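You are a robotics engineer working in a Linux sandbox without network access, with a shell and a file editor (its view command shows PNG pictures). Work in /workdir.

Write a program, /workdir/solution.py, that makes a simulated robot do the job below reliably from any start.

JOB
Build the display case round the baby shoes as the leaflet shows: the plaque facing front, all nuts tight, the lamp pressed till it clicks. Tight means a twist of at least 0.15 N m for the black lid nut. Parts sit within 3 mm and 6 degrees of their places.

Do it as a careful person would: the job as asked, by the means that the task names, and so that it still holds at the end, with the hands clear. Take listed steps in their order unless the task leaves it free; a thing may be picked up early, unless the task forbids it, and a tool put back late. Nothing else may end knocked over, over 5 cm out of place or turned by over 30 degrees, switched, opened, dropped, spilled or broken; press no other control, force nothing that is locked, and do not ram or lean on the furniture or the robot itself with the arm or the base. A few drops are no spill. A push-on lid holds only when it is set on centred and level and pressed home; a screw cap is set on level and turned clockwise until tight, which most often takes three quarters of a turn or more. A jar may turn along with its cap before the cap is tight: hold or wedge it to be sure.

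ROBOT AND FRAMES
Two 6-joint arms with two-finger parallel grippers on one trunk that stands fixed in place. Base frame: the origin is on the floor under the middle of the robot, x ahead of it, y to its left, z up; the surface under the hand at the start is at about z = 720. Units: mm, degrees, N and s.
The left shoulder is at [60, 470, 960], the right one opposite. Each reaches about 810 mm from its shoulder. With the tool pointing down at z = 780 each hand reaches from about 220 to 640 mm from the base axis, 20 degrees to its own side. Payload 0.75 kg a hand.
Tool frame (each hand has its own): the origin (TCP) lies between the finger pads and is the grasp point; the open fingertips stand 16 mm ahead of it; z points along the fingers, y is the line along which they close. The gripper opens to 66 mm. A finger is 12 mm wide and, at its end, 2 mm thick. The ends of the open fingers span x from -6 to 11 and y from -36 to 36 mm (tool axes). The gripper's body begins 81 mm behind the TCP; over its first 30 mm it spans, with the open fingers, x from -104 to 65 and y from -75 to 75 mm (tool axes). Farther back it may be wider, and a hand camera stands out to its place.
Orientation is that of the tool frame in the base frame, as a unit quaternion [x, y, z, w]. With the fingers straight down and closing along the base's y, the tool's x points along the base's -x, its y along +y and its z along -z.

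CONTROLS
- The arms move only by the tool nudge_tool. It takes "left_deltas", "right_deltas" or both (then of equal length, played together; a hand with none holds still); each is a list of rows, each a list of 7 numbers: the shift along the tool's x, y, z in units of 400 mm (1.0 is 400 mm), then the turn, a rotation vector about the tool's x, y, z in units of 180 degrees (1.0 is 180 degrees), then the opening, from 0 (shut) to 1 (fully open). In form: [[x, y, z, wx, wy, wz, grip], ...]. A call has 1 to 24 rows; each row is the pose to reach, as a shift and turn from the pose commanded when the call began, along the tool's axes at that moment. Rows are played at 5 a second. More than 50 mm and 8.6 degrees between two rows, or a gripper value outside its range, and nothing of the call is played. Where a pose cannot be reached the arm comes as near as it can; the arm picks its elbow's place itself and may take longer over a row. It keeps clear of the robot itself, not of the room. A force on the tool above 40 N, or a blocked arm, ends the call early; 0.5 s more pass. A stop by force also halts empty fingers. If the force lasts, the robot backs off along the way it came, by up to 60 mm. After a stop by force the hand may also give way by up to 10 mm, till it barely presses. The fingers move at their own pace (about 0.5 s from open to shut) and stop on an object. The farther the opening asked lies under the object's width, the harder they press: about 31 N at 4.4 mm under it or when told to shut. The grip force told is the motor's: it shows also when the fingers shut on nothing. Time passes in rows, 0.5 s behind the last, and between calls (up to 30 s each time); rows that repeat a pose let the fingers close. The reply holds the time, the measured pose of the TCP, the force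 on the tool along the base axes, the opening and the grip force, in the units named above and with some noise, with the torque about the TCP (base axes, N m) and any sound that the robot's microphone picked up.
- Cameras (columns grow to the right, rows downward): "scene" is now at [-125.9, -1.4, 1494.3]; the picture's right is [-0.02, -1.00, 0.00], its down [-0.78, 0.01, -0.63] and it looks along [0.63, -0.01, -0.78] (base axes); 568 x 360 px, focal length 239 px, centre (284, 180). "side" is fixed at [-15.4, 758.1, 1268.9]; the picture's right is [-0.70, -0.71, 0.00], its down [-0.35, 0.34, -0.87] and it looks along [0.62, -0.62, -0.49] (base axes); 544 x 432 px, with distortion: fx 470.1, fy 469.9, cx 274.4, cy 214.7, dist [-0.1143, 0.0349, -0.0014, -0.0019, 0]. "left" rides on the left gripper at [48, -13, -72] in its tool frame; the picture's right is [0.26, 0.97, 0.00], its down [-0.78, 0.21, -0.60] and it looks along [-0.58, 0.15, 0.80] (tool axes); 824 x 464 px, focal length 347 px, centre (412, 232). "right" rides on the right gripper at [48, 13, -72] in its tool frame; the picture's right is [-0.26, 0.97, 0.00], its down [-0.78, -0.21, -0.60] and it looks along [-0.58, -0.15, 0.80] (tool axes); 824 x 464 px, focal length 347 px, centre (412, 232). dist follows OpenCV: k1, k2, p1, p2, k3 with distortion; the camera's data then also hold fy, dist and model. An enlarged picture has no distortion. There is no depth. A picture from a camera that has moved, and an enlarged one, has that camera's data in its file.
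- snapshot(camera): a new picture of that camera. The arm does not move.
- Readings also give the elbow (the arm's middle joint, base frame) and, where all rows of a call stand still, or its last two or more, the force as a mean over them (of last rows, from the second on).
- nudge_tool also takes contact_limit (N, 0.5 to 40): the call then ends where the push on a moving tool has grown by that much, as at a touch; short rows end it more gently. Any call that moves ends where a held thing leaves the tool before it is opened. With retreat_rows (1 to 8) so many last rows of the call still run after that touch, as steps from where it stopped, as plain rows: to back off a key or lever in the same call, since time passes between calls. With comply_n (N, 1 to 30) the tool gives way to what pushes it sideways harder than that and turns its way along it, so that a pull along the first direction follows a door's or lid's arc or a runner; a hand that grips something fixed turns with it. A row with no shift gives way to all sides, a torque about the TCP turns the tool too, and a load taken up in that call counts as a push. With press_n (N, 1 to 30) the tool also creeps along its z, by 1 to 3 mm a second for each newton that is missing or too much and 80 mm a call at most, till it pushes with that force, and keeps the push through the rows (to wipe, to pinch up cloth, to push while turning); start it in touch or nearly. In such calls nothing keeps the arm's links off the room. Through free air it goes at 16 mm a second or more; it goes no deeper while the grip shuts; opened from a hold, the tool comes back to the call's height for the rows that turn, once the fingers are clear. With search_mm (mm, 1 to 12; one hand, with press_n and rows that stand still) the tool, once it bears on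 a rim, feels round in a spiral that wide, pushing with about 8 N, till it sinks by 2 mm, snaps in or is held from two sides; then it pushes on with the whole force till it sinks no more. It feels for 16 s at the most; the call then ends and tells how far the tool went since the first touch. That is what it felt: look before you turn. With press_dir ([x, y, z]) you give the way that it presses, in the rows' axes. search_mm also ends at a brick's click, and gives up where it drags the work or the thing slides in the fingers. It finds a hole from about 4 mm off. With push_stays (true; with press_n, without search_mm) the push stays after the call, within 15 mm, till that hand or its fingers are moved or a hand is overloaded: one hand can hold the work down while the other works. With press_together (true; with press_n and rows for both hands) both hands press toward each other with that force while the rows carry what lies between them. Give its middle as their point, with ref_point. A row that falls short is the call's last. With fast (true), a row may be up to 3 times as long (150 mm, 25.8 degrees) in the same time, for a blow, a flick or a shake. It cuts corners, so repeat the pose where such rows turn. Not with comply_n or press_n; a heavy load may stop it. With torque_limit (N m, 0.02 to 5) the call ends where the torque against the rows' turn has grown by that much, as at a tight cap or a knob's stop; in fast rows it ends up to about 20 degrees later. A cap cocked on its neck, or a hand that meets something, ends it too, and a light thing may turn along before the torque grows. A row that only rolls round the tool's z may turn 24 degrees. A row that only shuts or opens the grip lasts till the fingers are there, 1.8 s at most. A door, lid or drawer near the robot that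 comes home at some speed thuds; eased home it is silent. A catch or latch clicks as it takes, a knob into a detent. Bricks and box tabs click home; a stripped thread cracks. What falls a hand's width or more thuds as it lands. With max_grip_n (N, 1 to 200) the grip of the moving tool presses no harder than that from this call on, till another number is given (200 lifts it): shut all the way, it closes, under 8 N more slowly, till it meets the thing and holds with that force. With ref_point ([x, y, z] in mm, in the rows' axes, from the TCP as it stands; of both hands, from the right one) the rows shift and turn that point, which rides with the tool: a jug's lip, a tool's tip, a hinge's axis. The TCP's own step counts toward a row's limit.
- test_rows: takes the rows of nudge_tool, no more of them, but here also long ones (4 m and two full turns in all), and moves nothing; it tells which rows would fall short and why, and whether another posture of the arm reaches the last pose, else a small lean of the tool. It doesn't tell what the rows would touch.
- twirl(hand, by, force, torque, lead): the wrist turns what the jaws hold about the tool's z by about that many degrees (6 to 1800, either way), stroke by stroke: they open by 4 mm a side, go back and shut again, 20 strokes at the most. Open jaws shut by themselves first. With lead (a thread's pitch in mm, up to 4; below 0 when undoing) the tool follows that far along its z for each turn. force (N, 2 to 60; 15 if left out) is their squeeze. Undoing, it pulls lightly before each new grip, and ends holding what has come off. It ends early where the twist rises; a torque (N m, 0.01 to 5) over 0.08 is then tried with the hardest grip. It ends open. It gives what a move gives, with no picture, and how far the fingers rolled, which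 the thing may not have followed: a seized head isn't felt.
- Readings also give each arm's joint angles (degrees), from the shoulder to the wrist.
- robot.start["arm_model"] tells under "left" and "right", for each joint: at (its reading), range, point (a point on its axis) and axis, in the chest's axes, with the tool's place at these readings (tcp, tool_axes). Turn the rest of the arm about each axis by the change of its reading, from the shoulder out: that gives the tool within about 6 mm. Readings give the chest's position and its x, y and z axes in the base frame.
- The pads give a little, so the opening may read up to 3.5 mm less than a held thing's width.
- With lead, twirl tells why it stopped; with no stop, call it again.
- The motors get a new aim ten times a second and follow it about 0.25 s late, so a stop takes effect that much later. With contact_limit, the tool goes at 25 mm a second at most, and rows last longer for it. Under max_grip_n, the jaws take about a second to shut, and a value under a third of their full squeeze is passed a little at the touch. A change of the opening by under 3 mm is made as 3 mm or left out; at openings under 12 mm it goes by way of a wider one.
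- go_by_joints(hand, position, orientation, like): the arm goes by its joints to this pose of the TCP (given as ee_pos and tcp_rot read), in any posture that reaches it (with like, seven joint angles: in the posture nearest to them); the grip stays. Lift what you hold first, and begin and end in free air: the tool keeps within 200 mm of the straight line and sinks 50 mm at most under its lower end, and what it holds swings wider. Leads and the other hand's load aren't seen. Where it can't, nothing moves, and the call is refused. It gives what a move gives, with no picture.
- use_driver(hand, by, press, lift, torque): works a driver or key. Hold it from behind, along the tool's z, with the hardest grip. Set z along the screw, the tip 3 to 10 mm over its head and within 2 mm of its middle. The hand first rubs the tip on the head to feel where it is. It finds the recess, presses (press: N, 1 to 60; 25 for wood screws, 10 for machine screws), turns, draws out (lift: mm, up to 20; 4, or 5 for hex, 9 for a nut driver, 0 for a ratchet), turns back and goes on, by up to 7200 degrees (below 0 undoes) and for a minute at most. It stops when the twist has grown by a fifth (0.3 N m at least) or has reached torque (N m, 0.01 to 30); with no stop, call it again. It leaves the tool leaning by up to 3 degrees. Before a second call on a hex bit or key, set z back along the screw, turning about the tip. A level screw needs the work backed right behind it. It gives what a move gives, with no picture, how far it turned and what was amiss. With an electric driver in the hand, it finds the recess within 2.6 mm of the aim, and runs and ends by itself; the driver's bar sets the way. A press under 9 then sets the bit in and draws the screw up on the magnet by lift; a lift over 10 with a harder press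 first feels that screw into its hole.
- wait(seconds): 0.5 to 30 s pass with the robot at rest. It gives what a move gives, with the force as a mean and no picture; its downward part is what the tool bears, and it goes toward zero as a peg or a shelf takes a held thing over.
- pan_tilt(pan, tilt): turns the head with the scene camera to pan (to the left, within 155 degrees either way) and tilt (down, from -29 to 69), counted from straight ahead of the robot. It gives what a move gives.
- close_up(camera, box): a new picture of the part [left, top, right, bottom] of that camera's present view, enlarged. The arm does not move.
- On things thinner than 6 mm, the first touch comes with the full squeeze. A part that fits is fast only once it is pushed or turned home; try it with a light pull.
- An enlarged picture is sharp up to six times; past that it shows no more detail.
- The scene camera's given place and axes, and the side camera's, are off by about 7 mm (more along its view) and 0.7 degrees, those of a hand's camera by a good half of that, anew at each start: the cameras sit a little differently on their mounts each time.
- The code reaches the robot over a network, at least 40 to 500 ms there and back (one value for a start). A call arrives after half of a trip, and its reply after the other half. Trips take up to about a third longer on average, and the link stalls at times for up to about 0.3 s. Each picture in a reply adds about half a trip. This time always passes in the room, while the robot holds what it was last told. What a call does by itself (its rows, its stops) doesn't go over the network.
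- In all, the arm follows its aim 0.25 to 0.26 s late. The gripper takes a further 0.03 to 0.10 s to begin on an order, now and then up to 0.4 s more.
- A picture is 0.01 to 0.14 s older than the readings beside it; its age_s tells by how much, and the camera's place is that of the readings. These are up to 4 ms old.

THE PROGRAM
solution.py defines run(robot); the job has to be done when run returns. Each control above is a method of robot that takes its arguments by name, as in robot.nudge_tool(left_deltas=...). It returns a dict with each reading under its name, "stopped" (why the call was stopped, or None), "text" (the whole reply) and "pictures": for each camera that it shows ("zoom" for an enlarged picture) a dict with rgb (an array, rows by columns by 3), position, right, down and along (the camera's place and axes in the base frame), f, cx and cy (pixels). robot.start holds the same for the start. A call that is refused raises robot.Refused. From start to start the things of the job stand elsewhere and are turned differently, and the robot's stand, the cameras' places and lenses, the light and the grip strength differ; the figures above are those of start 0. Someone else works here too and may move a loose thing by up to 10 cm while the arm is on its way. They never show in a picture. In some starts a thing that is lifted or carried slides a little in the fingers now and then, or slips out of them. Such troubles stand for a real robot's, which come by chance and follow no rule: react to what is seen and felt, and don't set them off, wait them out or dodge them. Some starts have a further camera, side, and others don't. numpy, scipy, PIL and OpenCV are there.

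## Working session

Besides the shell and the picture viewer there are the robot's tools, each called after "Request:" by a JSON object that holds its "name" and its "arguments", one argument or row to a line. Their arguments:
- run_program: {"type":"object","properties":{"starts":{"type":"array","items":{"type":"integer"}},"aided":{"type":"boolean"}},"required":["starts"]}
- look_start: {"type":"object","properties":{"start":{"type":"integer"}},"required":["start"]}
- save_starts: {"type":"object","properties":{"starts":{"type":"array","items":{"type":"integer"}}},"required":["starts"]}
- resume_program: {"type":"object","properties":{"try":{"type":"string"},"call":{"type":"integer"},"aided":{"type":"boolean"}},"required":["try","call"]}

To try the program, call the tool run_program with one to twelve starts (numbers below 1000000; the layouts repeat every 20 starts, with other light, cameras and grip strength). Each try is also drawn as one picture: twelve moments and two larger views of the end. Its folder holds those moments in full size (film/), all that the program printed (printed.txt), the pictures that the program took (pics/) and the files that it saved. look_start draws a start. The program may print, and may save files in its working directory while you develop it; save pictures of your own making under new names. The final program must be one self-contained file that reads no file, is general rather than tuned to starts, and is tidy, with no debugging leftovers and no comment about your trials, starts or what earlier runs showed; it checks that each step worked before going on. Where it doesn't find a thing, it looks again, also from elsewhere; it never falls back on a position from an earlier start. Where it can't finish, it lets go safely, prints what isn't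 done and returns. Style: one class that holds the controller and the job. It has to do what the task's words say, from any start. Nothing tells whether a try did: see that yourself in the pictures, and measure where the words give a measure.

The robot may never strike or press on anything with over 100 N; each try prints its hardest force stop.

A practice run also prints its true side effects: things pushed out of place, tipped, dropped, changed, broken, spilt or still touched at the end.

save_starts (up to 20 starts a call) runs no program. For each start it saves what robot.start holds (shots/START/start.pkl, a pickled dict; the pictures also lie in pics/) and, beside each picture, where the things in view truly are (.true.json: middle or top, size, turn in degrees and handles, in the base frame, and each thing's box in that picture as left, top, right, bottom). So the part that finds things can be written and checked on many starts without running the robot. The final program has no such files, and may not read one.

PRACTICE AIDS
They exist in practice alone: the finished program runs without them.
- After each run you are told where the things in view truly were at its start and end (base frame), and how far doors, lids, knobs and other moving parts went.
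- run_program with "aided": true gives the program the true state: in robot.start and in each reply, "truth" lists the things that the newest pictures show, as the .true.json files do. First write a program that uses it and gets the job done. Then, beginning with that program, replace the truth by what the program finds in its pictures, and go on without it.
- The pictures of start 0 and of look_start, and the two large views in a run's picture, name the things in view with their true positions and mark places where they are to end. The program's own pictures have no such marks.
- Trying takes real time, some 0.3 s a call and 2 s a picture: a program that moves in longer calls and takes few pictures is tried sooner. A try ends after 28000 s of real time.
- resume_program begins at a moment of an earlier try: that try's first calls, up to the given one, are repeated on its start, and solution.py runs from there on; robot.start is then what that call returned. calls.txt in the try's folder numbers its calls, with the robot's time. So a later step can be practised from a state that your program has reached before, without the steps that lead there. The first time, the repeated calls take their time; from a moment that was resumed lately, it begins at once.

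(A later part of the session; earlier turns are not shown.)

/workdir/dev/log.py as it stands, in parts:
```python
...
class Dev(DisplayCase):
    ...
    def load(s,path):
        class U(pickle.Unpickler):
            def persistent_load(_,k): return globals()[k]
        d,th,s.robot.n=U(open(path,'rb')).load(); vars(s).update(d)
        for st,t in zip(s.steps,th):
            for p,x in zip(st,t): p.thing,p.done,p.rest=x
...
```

```bash
cd /workdir; grep -vE "     see|hop|lower|stroke" runs/017_start201/log.txt | cut -c1-260 | awk 'NR>14' | tail -62
```

```text
[497 t487]   closed off [-0.4  0.  -0.2  0.2 -0.2 -0.1] gap 3.2 force 32.9
[505 t494]   watch (array([102.2, 240. , 104.1]), array([110.1, -25.7, 935.3]))
[547 t518] seated [-0.4  0.9 -0.3  0.1  0.1 -0.2]
[554 t523]   seen True
[554 t523] released [-0.4  1.3 -0.5  0.2  0.1 -0.1]
[554 t523] PLAN lid [ 0.   0.  76.5] left tilt -20.0 hold [ 0.   0.  14.4] cost 1.14  
[564 t538]   closed off [ 1.8 -0.   1.  -0.   0.4 -0. ] gap 47.0 force 33.2
[577 t554] seated [-0.5 -0.5 -0.2 -0.2  0.1 -0.1]
[583 t558]   seen True
[583 t558] released [-0.3  0.5  0.2  0.1  0.  -0.2]
[583 t558] PLAN nut [  70.  -105.    81.5] right tilt 20.0 hold [0.  0.  9.4] cost 4.26  
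[592 t580]   closed off [ 0.2 -0.9  0.3  0.1 -0.1  0.1] gap 20.4 force 33.1
[604 t592] seated [-0.9 -0.6  5.  -0.2  0.3  0. ]
[610 t597]   seen True
[610 t597] released [-0.6 -0.2  4.7 -0.5  0.1  2. ]
[610 t597] TURN right tilt -0.0 rows 20
[667 t722]    CALL nudge_tool {'torque_limit': 0.27} stopped stopped in row 17 (right hand): the torque grew by the amount asked; the commanded pose is now the measured one right joints allow a turn about the tool's z of: [120.0, -220.0] | stopped in row 17 (r
[678 t736]    CALL nudge_tool {'torque_limit': 0.27} stopped stopped in row 3 (right hand): the torque grew by the amount asked; the commanded pose is now the measured one right joints allow a turn about the tool's z of: [230.0, -110.0] | stopped in row 3 (rig
[680 t738] PLAN nut [ 70.  105.   81.5] left tilt -10.0 hold [0.  0.  8.5] cost 2.44  
[689 t752]   closed off [ 0.1  0.3 -0.5  0.  -0.2 -0.5] gap 20.0 force 32.5
[702 t766] seated [ 0.2  0.3  4.1  0.1 -0.  -0.1]
[708 t771]   seen True
[708 t771] released [ 0.2  0.3  3.5 -0.   0.2 -3.2]
[708 t771] TURN right tilt -15.0 rows 20
[767 t902]    CALL nudge_tool {'torque_limit': 0.27} stopped stopped in row 16 (right hand): the torque grew by the amount asked; the commanded pose is now the measured one right joints allow a turn about the tool's z of: [120.0, -220.0] | stopped in row 16 (r
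[779 t916]    CALL nudge_tool {'torque_limit': 0.27} stopped stopped in row 3 (right hand): the torque grew by the amount asked; the commanded pose is now the measured one right joints allow a turn about the tool's z of: [240.0, -100.0] | stopped in row 3 (rig
[781 t920] PLAN nut [ -70.  -105.    81.5] left tilt -40.0 hold [ 0.   0.  10.4] cost 4.89  
[792 t938] SETBACK the fingers do not get round the nut
[793 t939] PLAN nut [ -70.  -105.    81.5] left tilt -40.0 hold [ 0.   0.  10.4] cost 4.9  
[802 t950] SETBACK the fingers do not get round the nut
[803 t951] PLAN nut [ -70.  -105.    81.5] left tilt -40.0 hold [ 0.   0.  10.4] cost 4.88  
[805 t956] SETBACK the nut is not where it was
[814 t961] found nut [-59.6 330.1 -22. ] scene 0.91 33.78
[814 t961] PLAN nut [ -70.  -105.    81.5] left tilt -40.0 hold [ 0.   0.  10.4] cost 4.85  
[824 t979] SETBACK the fingers do not get round the nut
[825 t980] PLAN nut [ -70.  -105.    81.5] left tilt -40.0 hold [ 0.   0.  10.4] cost 4.86  
[833 t991]    CALL nudge_tool {} stopped stopped in row 1 (left hand): the force on the tool passed its limit at 40 N (the readings are from after the stop); the commanded pose is now the measured one left joints allow a turn about the tool's z of: [210.0, -13
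[834 t992] SETBACK the fingers do not get round the nut
[835 t994] PLAN nut [ -70.  -105.    81.5] left tilt -40.0 hold [ 0.   0.  10.4] cost 4.9  
[845 t1006] SETBACK the fingers do not get round the nut
[845 t1006] FAIL the fingers do not get round the nut
[846 t1007] PLAN nut [-70.  105.   81.5] left tilt 0.0 hold [0.  0.  7.5] cost 1.91  
[855 t1018]   closed off [ 1.6 -2.6 -2.   0.5  0.3 -0.4] gap 20.4 force 33.0
[870 t1032] seated [-1.3  0.7  5.4  0.2  0.1 -0.1]
[876 t1036]   seen True
[876 t1036] released [-0.9  0.4  5.1  0.5  0.3 -0.5]
[876 t1036] TURN right tilt -0.0 rows 20
[936 t1168]    CALL nudge_tool {'torque_limit': 0.27} stopped stopped in row 17 (right hand): the torque grew by the amount asked; the commanded pose is now the measured one right joints allow a turn about the tool's z of: [130.0, -220.0] | stops so far: 1, th
[947 t1182]    CALL nudge_tool {'torque_limit': 0.27} stopped stopped in row 4 (right hand): the torque grew by the amount asked; the commanded pose is now the measured one right joints allow a turn about the tool's z of: [230.0, -120.0] | stops so far: 1, the
[949 t1185] PLAN lamp [ 0.   0.  81.5] right tilt -45.0 hold [ 0.  0. 20.] cost 6.13  
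[952 t1191] SETBACK the lamp is not where it was
[997 t1283] found lamp [-123.   262.7  -22.5] left 0.92 87.76
[997 t1283] PLAN lamp [ 0.   0.  81.5] left tilt 30.0 hold [ 0.   0.  19.5] cost 3.97  
[1005 t1295]   closed off [-0.4 -2.1  1.4  0.5 -0.1 -0.1] gap 36.2 force 33.5
[1017 t1308] seated [-0.2  0.2  4.1 -0.   0.1  0. ]
[1023 t1312]   seen True
[1023 t1312] released [-0.1  0.7  3.9 -0.8 -0.3 -0.3]
[1029 t1324]   press 8 [-0.6 -0.2  1.4  0.  -0.  -0.1] [-1.8, -2.9, 11.2] clicks 0
[1030 t1326]    CALL nudge_tool {} stopped None right joints allow a turn about the tool's z of: [160.0, -180.0] | heard: snap | stops so far: 1, the hardest at 40 N
[1030 t1326]   press 14 [-0.1 -0.4  2.5  0.  -0.  -0.1] [-2.4, -3.3, 17.7] clicks 1
[1031 t1327]   press 20 [-0.2 -0.3  2.6  0.  -0.  -0.1] [-1.3, -2.1, 23.8] clicks 1
[1034 t1334] END cpu 65.31
```

```bash
cd /workdir && awk -F'[][ ]' '$2>=781 && $2<=846' runs/017_start201/log.txt | cut -c1-220 | head -70; python3 dev/sheet.py /tmp/a.jpg runs/017_start201 783 785 787 796 798 804 -c 3 -s 0.7
```

```text
[781 t920] PLAN nut [ -70.  -105.    81.5] left tilt -40.0 hold [ 0.   0.  10.4] cost 4.89  
[785 t932]      see left nut ok m0.91 n76 [ 2.6  1.2  2.9 -0.1  0.   9.6] sd [0.1 0.2 0.5 0.6 0.6 2.6]
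[787 t933]      see left nut ok m0.82 n81 [ 0.5  0.6  2.1  0.3  0.1 10.5] sd [0.1 0.1 0.3 0.4 0.5 1.8]
[792 t938] SETBACK the fingers do not get round the nut
[793 t939] PLAN nut [ -70.  -105.    81.5] left tilt -40.0 hold [ 0.   0.  10.4] cost 4.9  
[795 t943]      see left nut ok m0.92 n56 [ 1.3  0.3  2.5 -0.3  0.1 -1.1] sd [0.2 0.2 0.7 0.7 0.7 2. ]
[797 t945]      see left nut ok m0.88 n74 [0.1 0.4 1.7 0.4 0.5 3.7] sd [0.1 0.1 0.3 0.5 0.5 1.6]
[802 t950] SETBACK the fingers do not get round the nut
[803 t951] PLAN nut [ -70.  -105.    81.5] left tilt -40.0 hold [ 0.   0.  10.4] cost 4.88  
[805 t956]      see left nut NO m0.21 n67 [ 1.2 -8.2  2.7  0.6 -0.1  2.6] sd [0.4 0.2 1.  1.2 1.1 4.6]
[805 t956] SETBACK the nut is not where it was
[814 t961]      see scene base ok m0.63 n72 [-0.8  0.6  0.5 -0.  -0.  -0.1] sd [0.4 0.2 0.7 0.1 0.1 0.1]
[814 t961] found nut [-59.6 330.1 -22. ] scene 0.91 33.78
[814 t961] PLAN nut [ -70.  -105.    81.5] left tilt -40.0 hold [ 0.   0.  10.4] cost 4.85  
[817 t971]      see left nut ok m0.92 n66 [ 0.9  0.7  2.5 -0.4 -0.2 -1. ] sd [0.1 0.3 0.6 0.6 0.6 3. ]
[819 t973]      see left nut ok m0.85 n86 [ 0.5  0.6  1.7 -0.  -0.3  1.9] sd [0.1 0.1 0.3 0.4 0.5 1.9]
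[824 t979] SETBACK the fingers do not get round the nut
[825 t980] PLAN nut [ -70.  -105.    81.5] left tilt -40.0 hold [ 0.   0.  10.4] cost 4.86  
[827 t985]      see left nut ok m0.88 n70 [-4.9 -3.4  2.3  0.5  0.3 16.3] sd [0.2 0.2 0.6 0.8 0.7 3.2]
[829 t987]      see left nut ok m0.84 n77 [-0.8  0.3  1.5  0.2 -0.1 -9.7] sd [0.1 0.1 0.3 0.6 0.6 2.1]
[833 t991]    CALL nudge_tool {} stopped stopped in row 1 (left hand): the force on the tool passed its limit at 40 N (the readings are from after the stop); the commanded pose is now the measured one left joints allow a
[834 t992] SETBACK the fingers do not get round the nut
[835 t994] PLAN nut [ -70.  -105.    81.5] left tilt -40.0 hold [ 0.   0.  10.4] cost 4.9  
[838 t1000]      see left nut ok m0.86 n79 [  8.4 -10.3   1.8  -0.9  -0.  -11.9] sd [0.1 0.1 0.4 0.6 0.6 2.7]
[840 t1001]      see left nut ok m0.61 n65 [ 0.3 -0.5  0.7  0.5 -0.2  3.2] sd [0.1 0.1 0.4 0.6 0.6 2.1]
[845 t1006] SETBACK the fingers do not get round the nut
[845 t1006] FAIL the fingers do not get round the nut
[846 t1007] PLAN nut [-70.  105.   81.5] left tilt 0.0 hold [0.  0.  7.5] cost 1.91  Traceback (most recent call last):
  File "/workdir/dev/sheet.py", line 12, in <module>
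    if raw or not os.path.exists(f): f=sorted(glob.glob(f'{d}/pics/{int(t):03d}_*.png')+glob.glob(f'{d}/pics/{int(t):04d}_*.png'))[0]
                                       ~~~~~~~~~~~~~~~~~~~~~~~~~~~~~~~~~~~~~~~~~~~~~~~~~~~~~~~~~~~~~~~~~~~~~~~~~~~~~~~~~~~~~~~~~~~^^^
IndexError: list index out of range
```

View /tmp/a.jpg

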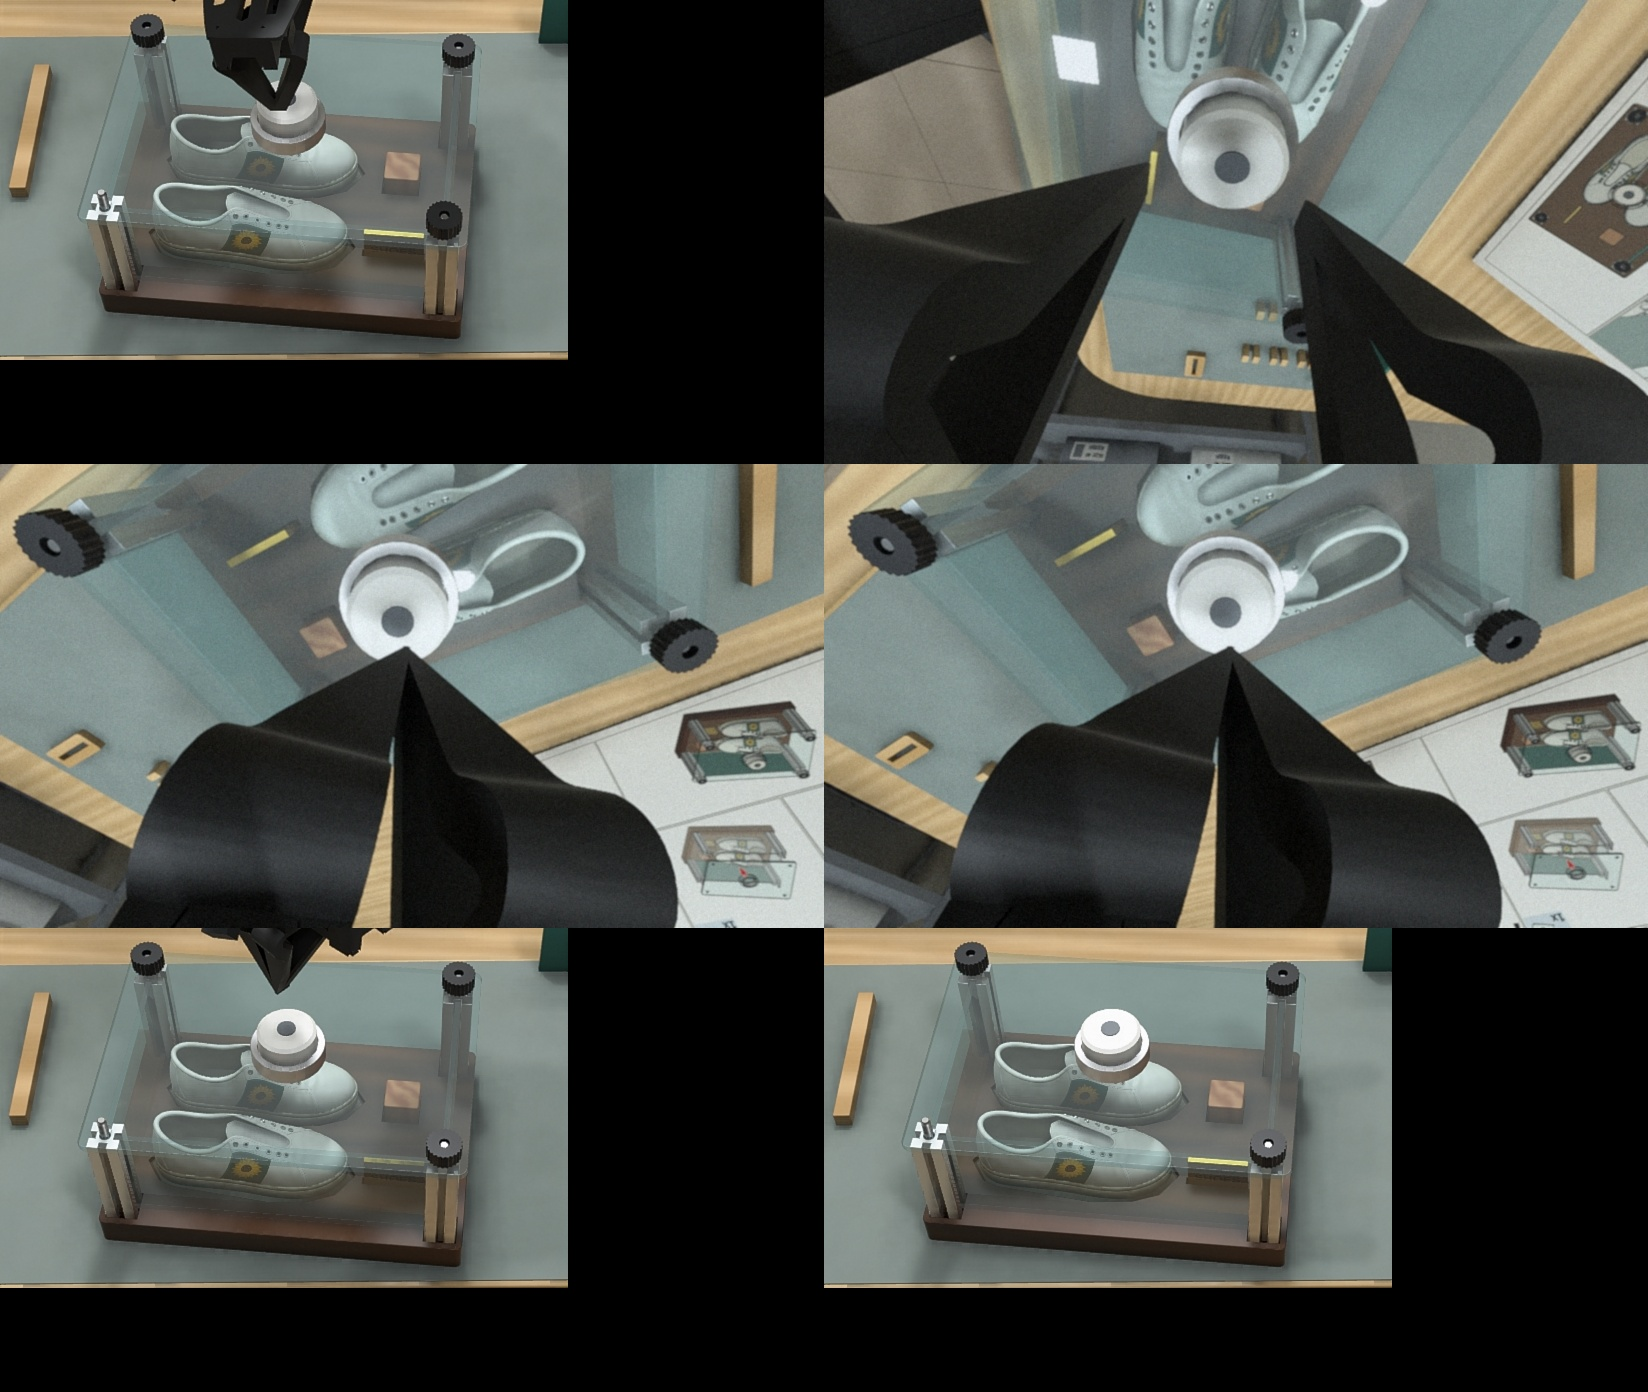

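```bash
cd /workdir && python3 dev/sheet.py /tmp/a.jpg runs/017_start201 785 787 797 805 829 840 -c 2 -s 0.9 && python3 - <<'E'
import pickle,numpy as np
np.set_printoptions(precision=1,suppress=True,linewidth=200)
m=pickle.load(open('runs/017_start201/moves.pkl','rb'))
for x in m:
    if 781<=x['n']<=846: print(x['n'],x['arm'],'k',x['k'],'miss',x['miss'],'F',x['F'],'got-want',x['got']-x['want'],'q',x['got'])
E
```

```text
781 right k 4 miss [-1.7  0.2 -4.6] F [0.2, 0.9, -2.9] got-want [ 0.2  0.6 -0.2 -0.1  0.3 -0.6] q [ 47.7  51.9  41.   14.   82.6 -72.1]
783 right k 19 miss [-0.6 -0.   1.3] F [-2.5, 0.0, -2.5] got-want [-0.2  0.  -0.3  0.2  0.5 -0.3] q [-10.5 -20.  118.2  -0.1  81.2  -9.4]
784 left k 15 miss [ 0.4  1.1 -1.4] F [-2.0, 0.8, 0.3] got-want [ 0.4  0.5 -0.3  0.6  0.4  0.1] q [-14.3  14.6 147.5 -75.7  40.  -30.6]
786 left k 4 miss [-0.3  0.9 -3. ] F [2.0, 0.4, 2.5] got-want [ 0.1  0.7 -0.2  0.1 -0.   0.1] q [ -24.    23.1  149.1 -107.8   36.2  -13.6]
788 left k 3 miss [-0.2  7.9  4. ] F [2.1, 0.2, 0.1] got-want [ 4.6 -1.1 -1.4 15.2 -0.8 -4.7] q [ -25.7   24.1  149.8 -114.7   36.4  -10.2]
789 left k 3 miss [-2.5 12.2  9.2] F [1.6, -0.1, -0.8] got-want [ 5.2 -2.8 -0.4 16.8 -1.5 -5.8] q [ -25.9   24.   149.8 -114.6   36.1  -10.4]
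790 left k 1 miss [-2.7 12.3  9.1] F [0.2, 0.2, 0.2] got-want [ 5.2 -2.8 -0.4 16.7 -1.5 -5.7] q [ -25.9   24.   149.8 -114.7   36.1  -10.3]
791 left k 1 miss [-2.8 12.3  9.1] F [0.9, 0.2, -0.6] got-want [ 5.2 -2.8 -0.4 16.8 -1.5 -5.7] q [ -25.9   24.   149.8 -114.6   36.1  -10.3]
792 left k 1 miss [-3.  12.4  9.1] F [1.5, 0.4, -0.5] got-want [ 5.2 -2.8 -0.3 16.7 -1.5 -5.6] q [ -25.9   24.   149.9 -114.6   36.1  -10.2]
793 left k 4 miss [ 4.8  7.5 17.6] F [2.8, -0.9, -4.5] got-want [  5.4  -2.6  -3.5  20.5   4.9 -11.7] q [-13.8  10.7 150.5 -78.1  39.8 -33.3]
794 left k 5 miss [ 1.8  0.7 17.2] F [-0.1, 0.5, -0.8] got-want [ 1.3 -0.  -4.9  9.1  8.6 -3.8] q [-12.3  17.3 135.1 -51.8  53.8 -38.9]
796 left k 5 miss [-8.4  5.5  9.5] F [1.8, 0.4, 1.6] got-want [ 1.1 -0.7 -2.4 11.6  5.2 -4.9] q [-18.6  24.6 135.8 -60.   46.6 -32.1]
798 left k 3 miss [-16.   11.2   4.9] F [1.9, 0.2, 2.4] got-want [ 1.2 -1.1 -0.8 13.1  2.9 -5.9] q [-20.8  26.5 138.2 -66.7  42.5 -29. ]
799 left k 5 miss [-22.5  13.6  -0.8] F [-1.2, 1.7, 4.7] got-want [ 0.6 -0.6  0.2 12.6  1.4 -5. ] q [-22.3  28.3 138.8 -69.1  40.7 -26.8]
800 left k 1 miss [-15.4   9.7  -2.3] F [-4.9, 5.4, 10.3] got-want [ 0.2 -0.1 -0.9 11.8  0.9 -3.9] q [-22.7  28.7 137.7 -70.   40.1 -25.7]
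801 left k 1 miss [-15.6   9.6  -2.3] F [6.5, -3.9, 8.0] got-want [ 0.  -0.3 -0.4 10.5  0.4 -2.7] q [-22.9  28.5 138.2 -71.2  39.7 -24.5]
802 left k 1 miss [-15.7  10.3  -2.6] F [6.0, -5.7, 8.1] got-want [ 0.1 -0.4 -0.2 10.1  0.2 -2.4] q [-22.8  28.5 138.4 -71.7  39.5 -24.2]
803 left k 4 miss [-17.    8.5  10.7] F [-0.9, -1.2, -4.1] got-want [ 1.2 -1.  -0.9  8.8  6.4 -2.4] q [-15.7  19.5 138.7 -50.6  49.9 -35.4]
804 left k 9 miss [-12.3  -8.4   6.8] F [-1.7, 0.7, -0.2] got-want [-1.8  1.8 -2.6 -0.1  5.8  6.3] q [-26.7  37.   99.2 -22.9  82.6 -24.4]
806 left k 4 miss [-1.2 -2.  14.4] F [-6.2, 2.3, 0.6] got-want [-0.8  0.8 -3.3  0.7  5.8  4.4] q [-24.9  37.2  88.9 -20.4  96.  -21.6]
807 left k 11 miss [40.3 -7.   8.1] F [-1.8, 0.4, -1.9] got-want [-0.7  8.1 -8.8 -3.   2.1  8.6] q [  9.3 -13.2 110.8   1.3  84.7  18.3]
816 left k 16 miss [ 9.4 16.4 12.1] F [3.2, -1.4, -3.1] got-want [ 4.1 -2.1 -2.7 14.5  3.5 -7.3] q [-22.1  14.  140.2 -66.8  40.  -43.4]
818 left k 6 miss [ 0.7 24.1  4.2] F [-1.0, 1.7, 3.7] got-want [ 3.7 -2.4 -0.5 16.2 -0.1 -8.4] q [-28.   22.8 138.5 -76.8  35.1 -35.3]
820 left k 4 miss [-7.7 22.4  0.9] F [0.2, 0.8, 3.2] got-want [ 3.1 -1.8  0.3 15.2 -0.3 -6.7] q [-30.8  26.1 138.6 -84.9  34.2 -29.7]
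821 left k 5 miss [-11.5  19.4   0.4] F [-0.4, 1.2, 8.8] got-want [ 2.3 -1.6  0.5 14.3 -0.3 -5.6] q [-32.4  27.6 138.1 -87.4  34.1 -27.3]
822 left k 1 miss [-14.2  16.9  -2.5] F [-1.0, 2.7, 14.2] got-want [ 1.8 -0.8  0.5 12.9 -0.1 -4. ] q [-33.   28.3 138.  -88.9  34.3 -25.7]
823 left k 1 miss [-13.6  16.6  -2.8] F [-3.0, 11.2, 22.7] got-want [ 1.8 -0.7  0.6 11.9 -0.1 -3.1] q [-32.9  28.4 138.1 -89.8  34.4 -24.9]
824 left k 1 miss [-12.8  14.6  -2.9] F [-1.3, 14.1, 27.5] got-want [ 1.4 -0.7  0.5 10.9 -0.3 -2.1] q [-33.3  28.5 138.1 -90.9  34.1 -23.9]
825 left k 4 miss [-8.8 11.3  5.8] F [2.5, -2.2, -4.1] got-want [ 1.7 -1.3 -1.1 12.5  3.4 -4.9] q [-26.1  18.4 140.2 -65.   39.3 -38.6]
826 left k 7 miss [-12.5  -8.7   4.3] F [-2.6, 0.5, -0.6] got-want [-2.1  1.6 -2.8  1.7  5.3  3.4] q [-27.9  31.8 109.4 -36.2  68.3 -38. ]
828 left k 5 miss [-11.8   0.7   9.9] F [1.6, -0.5, 0.4] got-want [-0.8 -1.4  0.   3.5  2.9  1.7] q [-30.5  28.8 124.1 -52.7  50.4 -37.1]
830 left k 3 miss [-16.6   8.4   0.1] F [-5.5, 6.4, 11.1] got-want [-0.4  0.6 -0.5  4.7  4.1 -0.4] q [-32.2  34.9 118.2 -45.7  55.  -38.7]
831 left k 4 miss [-13.7  10.1   4.4] F [-2.8, 11.2, 20.3] got-want [ 0.6 -0.5  1.   2.5  3.2  1.9] q [-31.9  34.7 119.7 -48.9  53.4 -35.7]
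832 left k 1 miss [-12.3   5.7   4.9] F [-10.8, 19.2, 31.1] got-want [ 0.2 -0.4  0.7  1.6  2.9 -0.6] q [-32.3  34.7 119.5 -49.8  53.1 -38.3]
833 left k 1 miss [-11.6   2.8   4.7] F [2.2, 0.8, 2.5] got-want [-0.1 -0.3  0.6  1.   2.6  0.4] q [-32.6  34.8 119.3 -50.4  52.8 -37.2]
834 left k 1 miss [-9.3  0.7  4.8] F [-15.2, 13.2, 31.4] got-want [-0.  -0.2  0.5 -0.   2.3 -1.8] q [-32.5  34.9 119.2 -51.4  52.5 -39.4]
835 left k 4 miss [ 8.3 -1.4  7.9] F [-2.0, 0.5, -3.3] got-want [ 0.6 -0.1 -2.1  1.1  2.3 -1.2] q [-27.2  29.8 116.4 -44.   60.1 -44.6]
837 left k 7 miss [-18.2 -24.3 -16.2] F [-0.6, 0.6, -0.7] got-want [-2.5  2.3  1.2 -5.6 -3.2  2.2] q [-34.2  40.3  97.3 -31.9  73.9 -35.2]
839 left k 3 miss [-19.9 -18.8  -9.8] F [-5.1, 3.7, 8.4] got-want [-2.4  1.8  0.3 -3.9 -1.1  1.8] q [-39.7  46.7  90.9 -27.7  76.7 -30.3]
841 left k 3 miss [ -8.7 -16.8   1.8] F [0.5, -4.8, 4.1] got-want [-1.5 -0.3  0.6 -3.4 -1.5  0.1] q [-39.2  44.6  94.3 -29.1  72.4 -32.7]
842 left k 4 miss [-3.7 -4.6 -4.1] F [-4.4, -1.0, 7.3] got-want [ 0.2  1.1 -0.1 -2.6  0.   0.7] q [-37.9  46.4  94.3 -28.8  72.9 -31.8]
843 left k 1 miss [-3.9 -7.  -3.8] F [2.9, -2.5, -1.7] got-want [-0.9  0.2  0.3 -1.  -1.5  0. ] q [-39.   45.5  94.7 -27.2  71.4 -32.4]
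844 left k 1 miss [ 3.8  3.  -2.1] F [-0.4, 0.0, -2.9] got-want [ 0.8  0.1  0.2 -0.4 -0.5 -0. ] q [-37.3  45.5  94.6 -26.5  72.4 -32.5]
845 left k 1 miss [-4.  -4.4 -0.1] F [-0.9, 0.7, -2.9] got-want [-0.9  0.  -0.  -0.1 -0.2  0.4] q [-39.   45.3  94.3 -26.3  72.7 -32.1]
846 left k 4 miss [2.8 2.8 0.2] F [-1.6, 0.0, -4.2] got-want [ 0.6  0.  -0.1  0.   0.2  0.3] q [-35.8  43.2  89.6 -23.9  79.8 -33.5]
```

View /tmp/a.jpg

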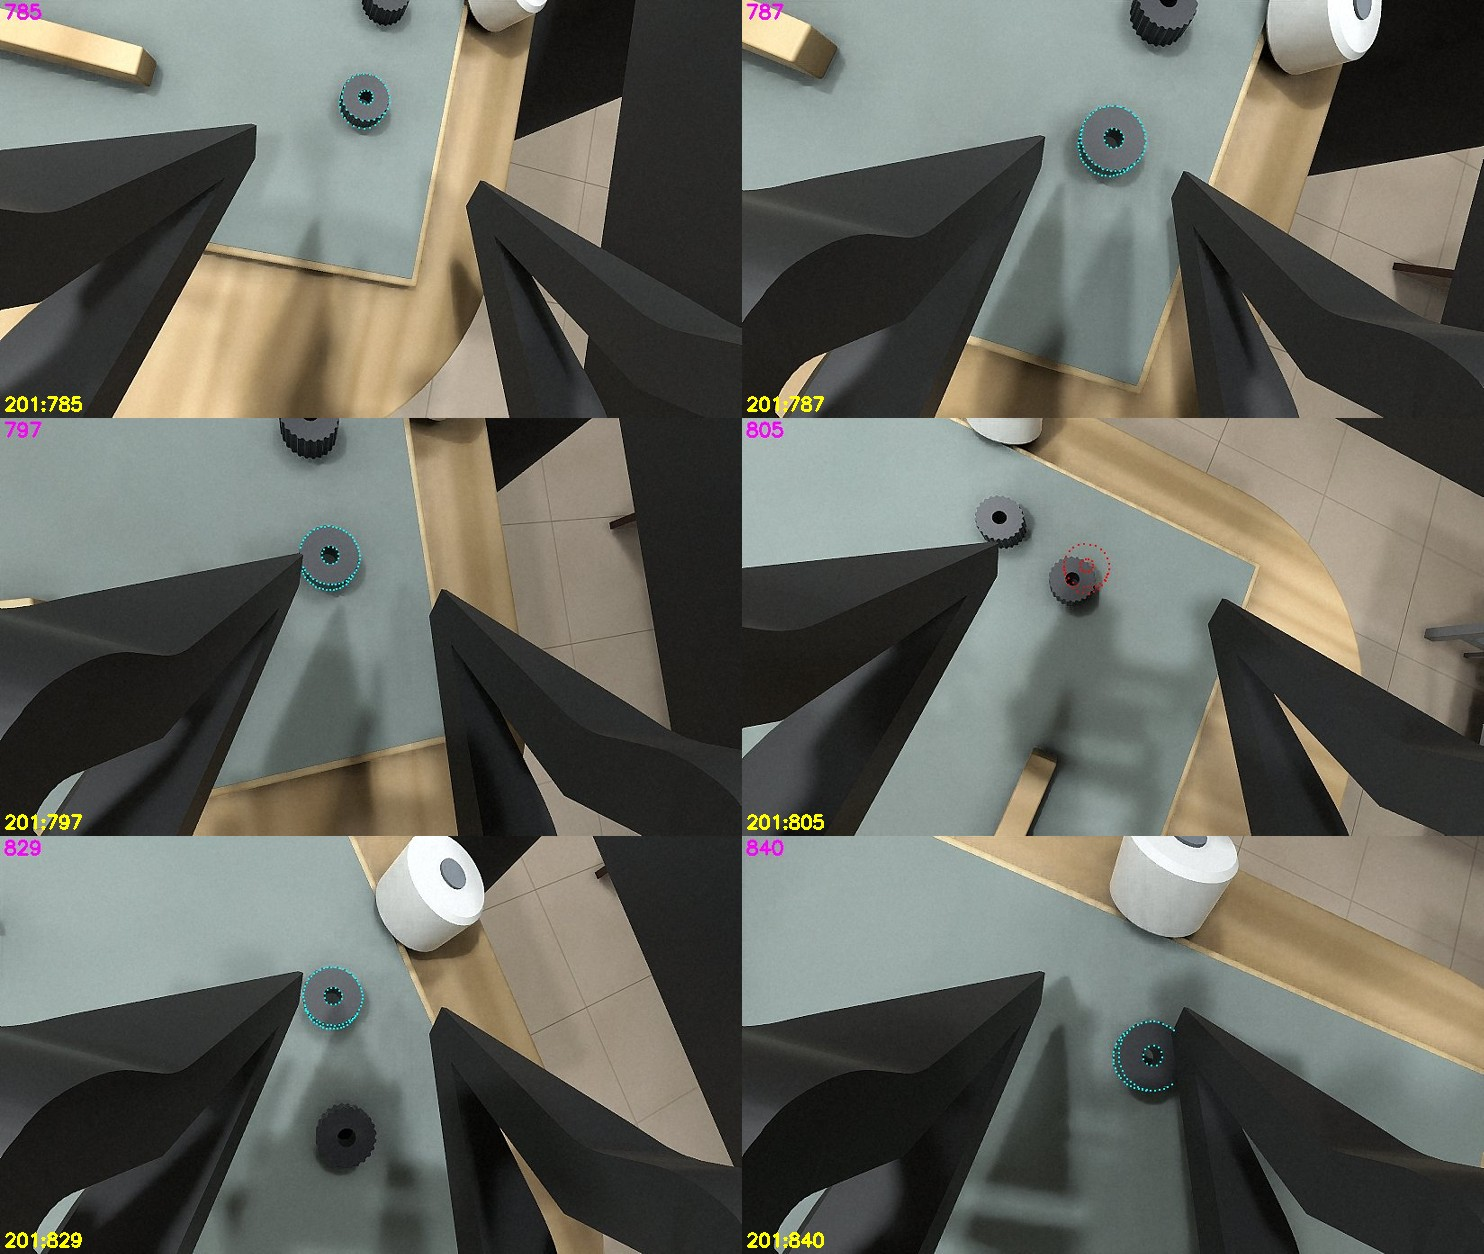

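```bash
cd /workdir && sed -n 784,792p runs/017_start201/calls.txt | cut -c1-400; python3 - <<'E'
import pickle
d=pickle.load(open('shots/0/start.pkl','rb'))
for j in d['arm_model']['left']['joints'] if isinstance(d['arm_model']['left'],dict) and 'joints' in d['arm_model']['left'] else [d['arm_model']['left']]: print(j)
E
ls runs/016*; head -c 2500 runs/016*/printed.txt
```

```text
784 931.6 s nudge_tool
785 931.7 s snapshot
786 933.1 s nudge_tool
787 933.2 s snapshot
788 934.3 s nudge_tool
789 935.1 s nudge_tool
790 935.9 s nudge_tool
791 936.7 s nudge_tool
792 937.5 s nudge_tool
{'at': [15.44, 7.43, 0.0, 93.72, 0.1, 80.06, 15.4], 'range': [[-175.0, 175.0], [-104.0, 70.0], [0.0, 0.0], [2.0, 178.0], [-175.0, 175.0], [-105.0, 126.0], [-175.0, 175.0]], 'point': [[60.0, 470.0, -48.1], [60.0, 470.0, 0.0], [60.0, 470.0, 0.0], [154.3, 443.9, 289.8], [343.5, 391.7, 251.1], [438.0, 365.6, 231.7], [435.8, 366.0, 127.0]], 'axis': [[0.0, 0.0, -1.0], [0.2663, 0.9639, 0.0], [0.0, 0.0, 0.0], [0.2663, 0.9639, 0.0], [-0.9457, 0.2613, 0.1934], [0.266, 0.964, -0.0017], [0.021, -0.004, 0.9998]], 'slides': [False, False, False, False, False, False, False], 'tcp': [433.9, 366.4, 32.0], 'tool_axes': [[-0.9998, -0.0004, 0.0202], [-0.0003, 1.0, 0.004], [-0.0202, 0.004, -0.9998]]}
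calls.txt
film
film.png
log.txt
ov
pics
printed.txt
probe.pkl
solution.py
['stopped', 'text', 'right hand would fall short', 'pictures']
every row is in reach
```

```bash
cd /workdir && grep -vE "     see|hop|lower|stroke" runs/017_start207/log.txt | cut -c1-200 | awk 'NR>14' | tail -75
```

```text
[766 t751]   seen True
[766 t751] released [-0.9 -1.9 -0.1 -0.2  0.1 -0.1]
[766 t751] PLAN lid [ 0.   0.  76.5] left tilt 0.0 hold [ 0.   0.  12.5] cost 0.06  
[774 t766]   closed off [-0.7 -0.9 -0.7 -0.  -0.1  0.2] gap 47.0 force 32.7
[786 t779] seated [ 0.1 -0.6  0.1 -0.1  0.1 -0. ]
[792 t784]   seen True
[792 t784] released [ 0.4 -0.1  0.   0.1  0.1  0.4]
[792 t784] PLAN nut [  70.  -105.    81.5] left tilt -20.0 hold [0.  0.  9.4] cost 2.91  
[800 t796]   closed off [ 1.4 -0.4 -0.5 -0.   0.1  0.1] gap 20.8 force 32.7
[813 t811] seated [ 0.4 -0.3  5.8 -0.  -0.1  0.3]
[819 t817]   seen True
[819 t817] released [-0.1 -0.3  4.4 -0.1 -0.2  2.1]
[819 t817] TURN right tilt -0.0 rows 20
[829 t834] SETBACK the fingers missed the nut
[830 t835] TURN right tilt -0.0 rows 20
[838 t844]    CALL nudge_tool {'torque_limit': 0.27} stopped stopped in row 5 (right hand): the held thing left the tool; the commanded pose is now the measured one right joints allow a turn about the
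[915 t992]    CALL nudge_tool {'torque_limit': 0.27} stopped stopped in row 19 (right hand): the torque grew by the amount asked; the commanded pose is now the measured one right joints allow a turn a
[926 t1006] SETBACK the fingers missed the nut
[927 t1008] TURN right tilt -0.0 rows 20
[935 t1020]    CALL nudge_tool {'torque_limit': 0.27} stopped stopped in row 10 (right hand): the held thing left the tool; the commanded pose is now the measured one right joints allow a turn about t
[943 t1035]    CALL nudge_tool {'torque_limit': 0.27} stopped stopped in row 9 (right hand): the held thing left the tool; the commanded pose is now the measured one right joints allow a turn about th
[953 t1052]    CALL nudge_tool {'torque_limit': 0.27} stopped stopped in row 5 (right hand): the held thing left the tool; the commanded pose is now the measured one right joints allow a turn about th
[962 t1066] SETBACK the fingers missed the nut
[963 t1068] TURN right tilt -0.0 rows 20
[972 t1077] SETBACK the fingers missed the nut
[973 t1078] TURN right tilt -0.0 rows 20
[981 t1086] SETBACK the fingers missed the nut
[982 t1088] TURN right tilt -0.0 rows 20
[991 t1096] SETBACK the fingers missed the nut
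[991 t1096] FAIL the fingers missed the nut
[992 t1097] PLAN nut [ 70.  105.   81.5] left tilt 0.0 hold [0.  0.  7.5] cost 2.12  
[1000 t1111]   closed off [-1.9 -0.3 -0.6 -0.1 -0.4 -0.6] gap 20.8 force 32.9
[1015 t1126] seated [ 0.1  0.6  3.3  0.3  0.1 -0.2]
[1021 t1130]   seen True
[1021 t1130] released [ 0.1  0.6  3.4  0.2 -0.   0.4]
[1021 t1130] TURN left tilt -0.0 rows 20
[1082 t1264]    CALL nudge_tool {'torque_limit': 0.27} stopped stopped in row 16 (left hand): the torque grew by the amount asked; the commanded pose is now the measured one left joints allow a turn a
[1093 t1278]    CALL nudge_tool {'torque_limit': 0.27} stopped stopped in row 3 (left hand): the torque grew by the amount asked; the commanded pose is now the measured one left joints allow a turn ab
[1095 t1280] PLAN nut [ -70.  -105.    81.5] left tilt -10.0 hold [0.  0.  8.5] cost 2.42  
[1103 t1290]   closed off [ 0.  -0.5 -0.8  0.1 -0.1  0.1] gap 20.5 force 33.0
[1121 t1310] seated [-0.6 -0.5  5.4 -0.1  0.1 -0.1]
[1127 t1315]   seen True
[1127 t1315] released [-0.6 -0.2  5.   0.5 -0.  -1.1]
[1127 t1315] TURN right tilt -0.0 rows 20
[1135 t1330] SETBACK the fingers missed the nut
[1136 t1332] TURN right tilt -0.0 rows 20
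[1143 t1339] SETBACK the fingers missed the nut
[1144 t1340] TURN right tilt -0.0 rows 20
[1163 t1374] SETBACK the fingers missed the nut
[1164 t1375] TURN right tilt -0.0 rows 20
[1173 t1384]    CALL nudge_tool {} stopped stopped in row 2 (right hand): the held thing left the tool; the commanded pose is now the measured one right joints allow a turn about the tool's z of: [150
[1173 t1384] SETBACK the fingers missed the nut
[1174 t1385] TURN right tilt -0.0 rows 20
[1195 t1420] SETBACK the fingers missed the nut
[1196 t1422] TURN left tilt -0.0 rows 20
[1236 t1510]    CALL nudge_tool {'torque_limit': 0.27} stopped stopped in row 20 (left hand): the torque grew by the amount asked; the commanded pose is now the measured one left joints allow a turn a
[1249 t1526]    CALL nudge_tool {'torque_limit': 0.27} stopped stopped in row 3 (left hand): the torque grew by the amount asked; the commanded pose is now the measured one left joints allow a turn ab
[1251 t1530] PLAN nut [-70.  105.   81.5] left tilt -5.0 hold [0. 0. 8.] cost 2.14  
[1260 t1541]   closed off [ 0.7 -0.2  2.   0.1  0.3  0.4] gap 20.5 force 32.8
[1272 t1553] seated [-0.4  0.4  4.8  0.2  0.1 -0.1]
[1278 t1558]   seen True
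[1278 t1558] released [-0.6  0.7  4.5 -0.1 -0.2  2.5]
[1278 t1558] TURN left tilt -0.0 rows 20
[1338 t1698]    CALL nudge_tool {'torque_limit': 0.27} stopped stopped in row 8 (left hand): the torque grew by the amount asked; the commanded pose is now the measured one left joints allow a turn ab
[1349 t1710]    CALL nudge_tool {'torque_limit': 0.27} stopped stopped in row 3 (left hand): the torque grew by the amount asked; the commanded pose is now the measured one left joints allow a turn ab
[1351 t1713] PLAN lamp [ 0.   0.  81.5] left tilt 0.0 hold [ 0.  0. 17.] cost 1.3  
[1359 t1723]   closed off [ 0.2  0.1 -1.4  0.   0.  -0.2] gap 36.2 force 32.8
[1371 t1736] seated [-0.2 -0.4  2.8  0.   0.   0. ]
[1377 t1741]   seen True
[1377 t1741] released [-0.3 -0.5  3.2 -0.1 -0.4  0.2]
[1382 t1748]   press 8 [-0.2 -0.8  0.3 -0.  -0.1 -0. ] [-2.9, 4.9, 12.6] clicks 0
[1383 t1749]    CALL nudge_tool {} stopped None left joints allow a turn about the tool's z of: [170.0, -180.0] | heard: snap
[1383 t1749]   press 14 [ 0.3 -0.6  1.3 -0.  -0.1 -0. ] [1.5, -3.0, 18.4] clicks 1
[1384 t1750]   press 20 [ 0.3 -0.6  1.4 -0.  -0.1 -0. ] [-1.6, 0.8, 22.7] clicks 1
[1387 t1758] END cpu 55.37
```

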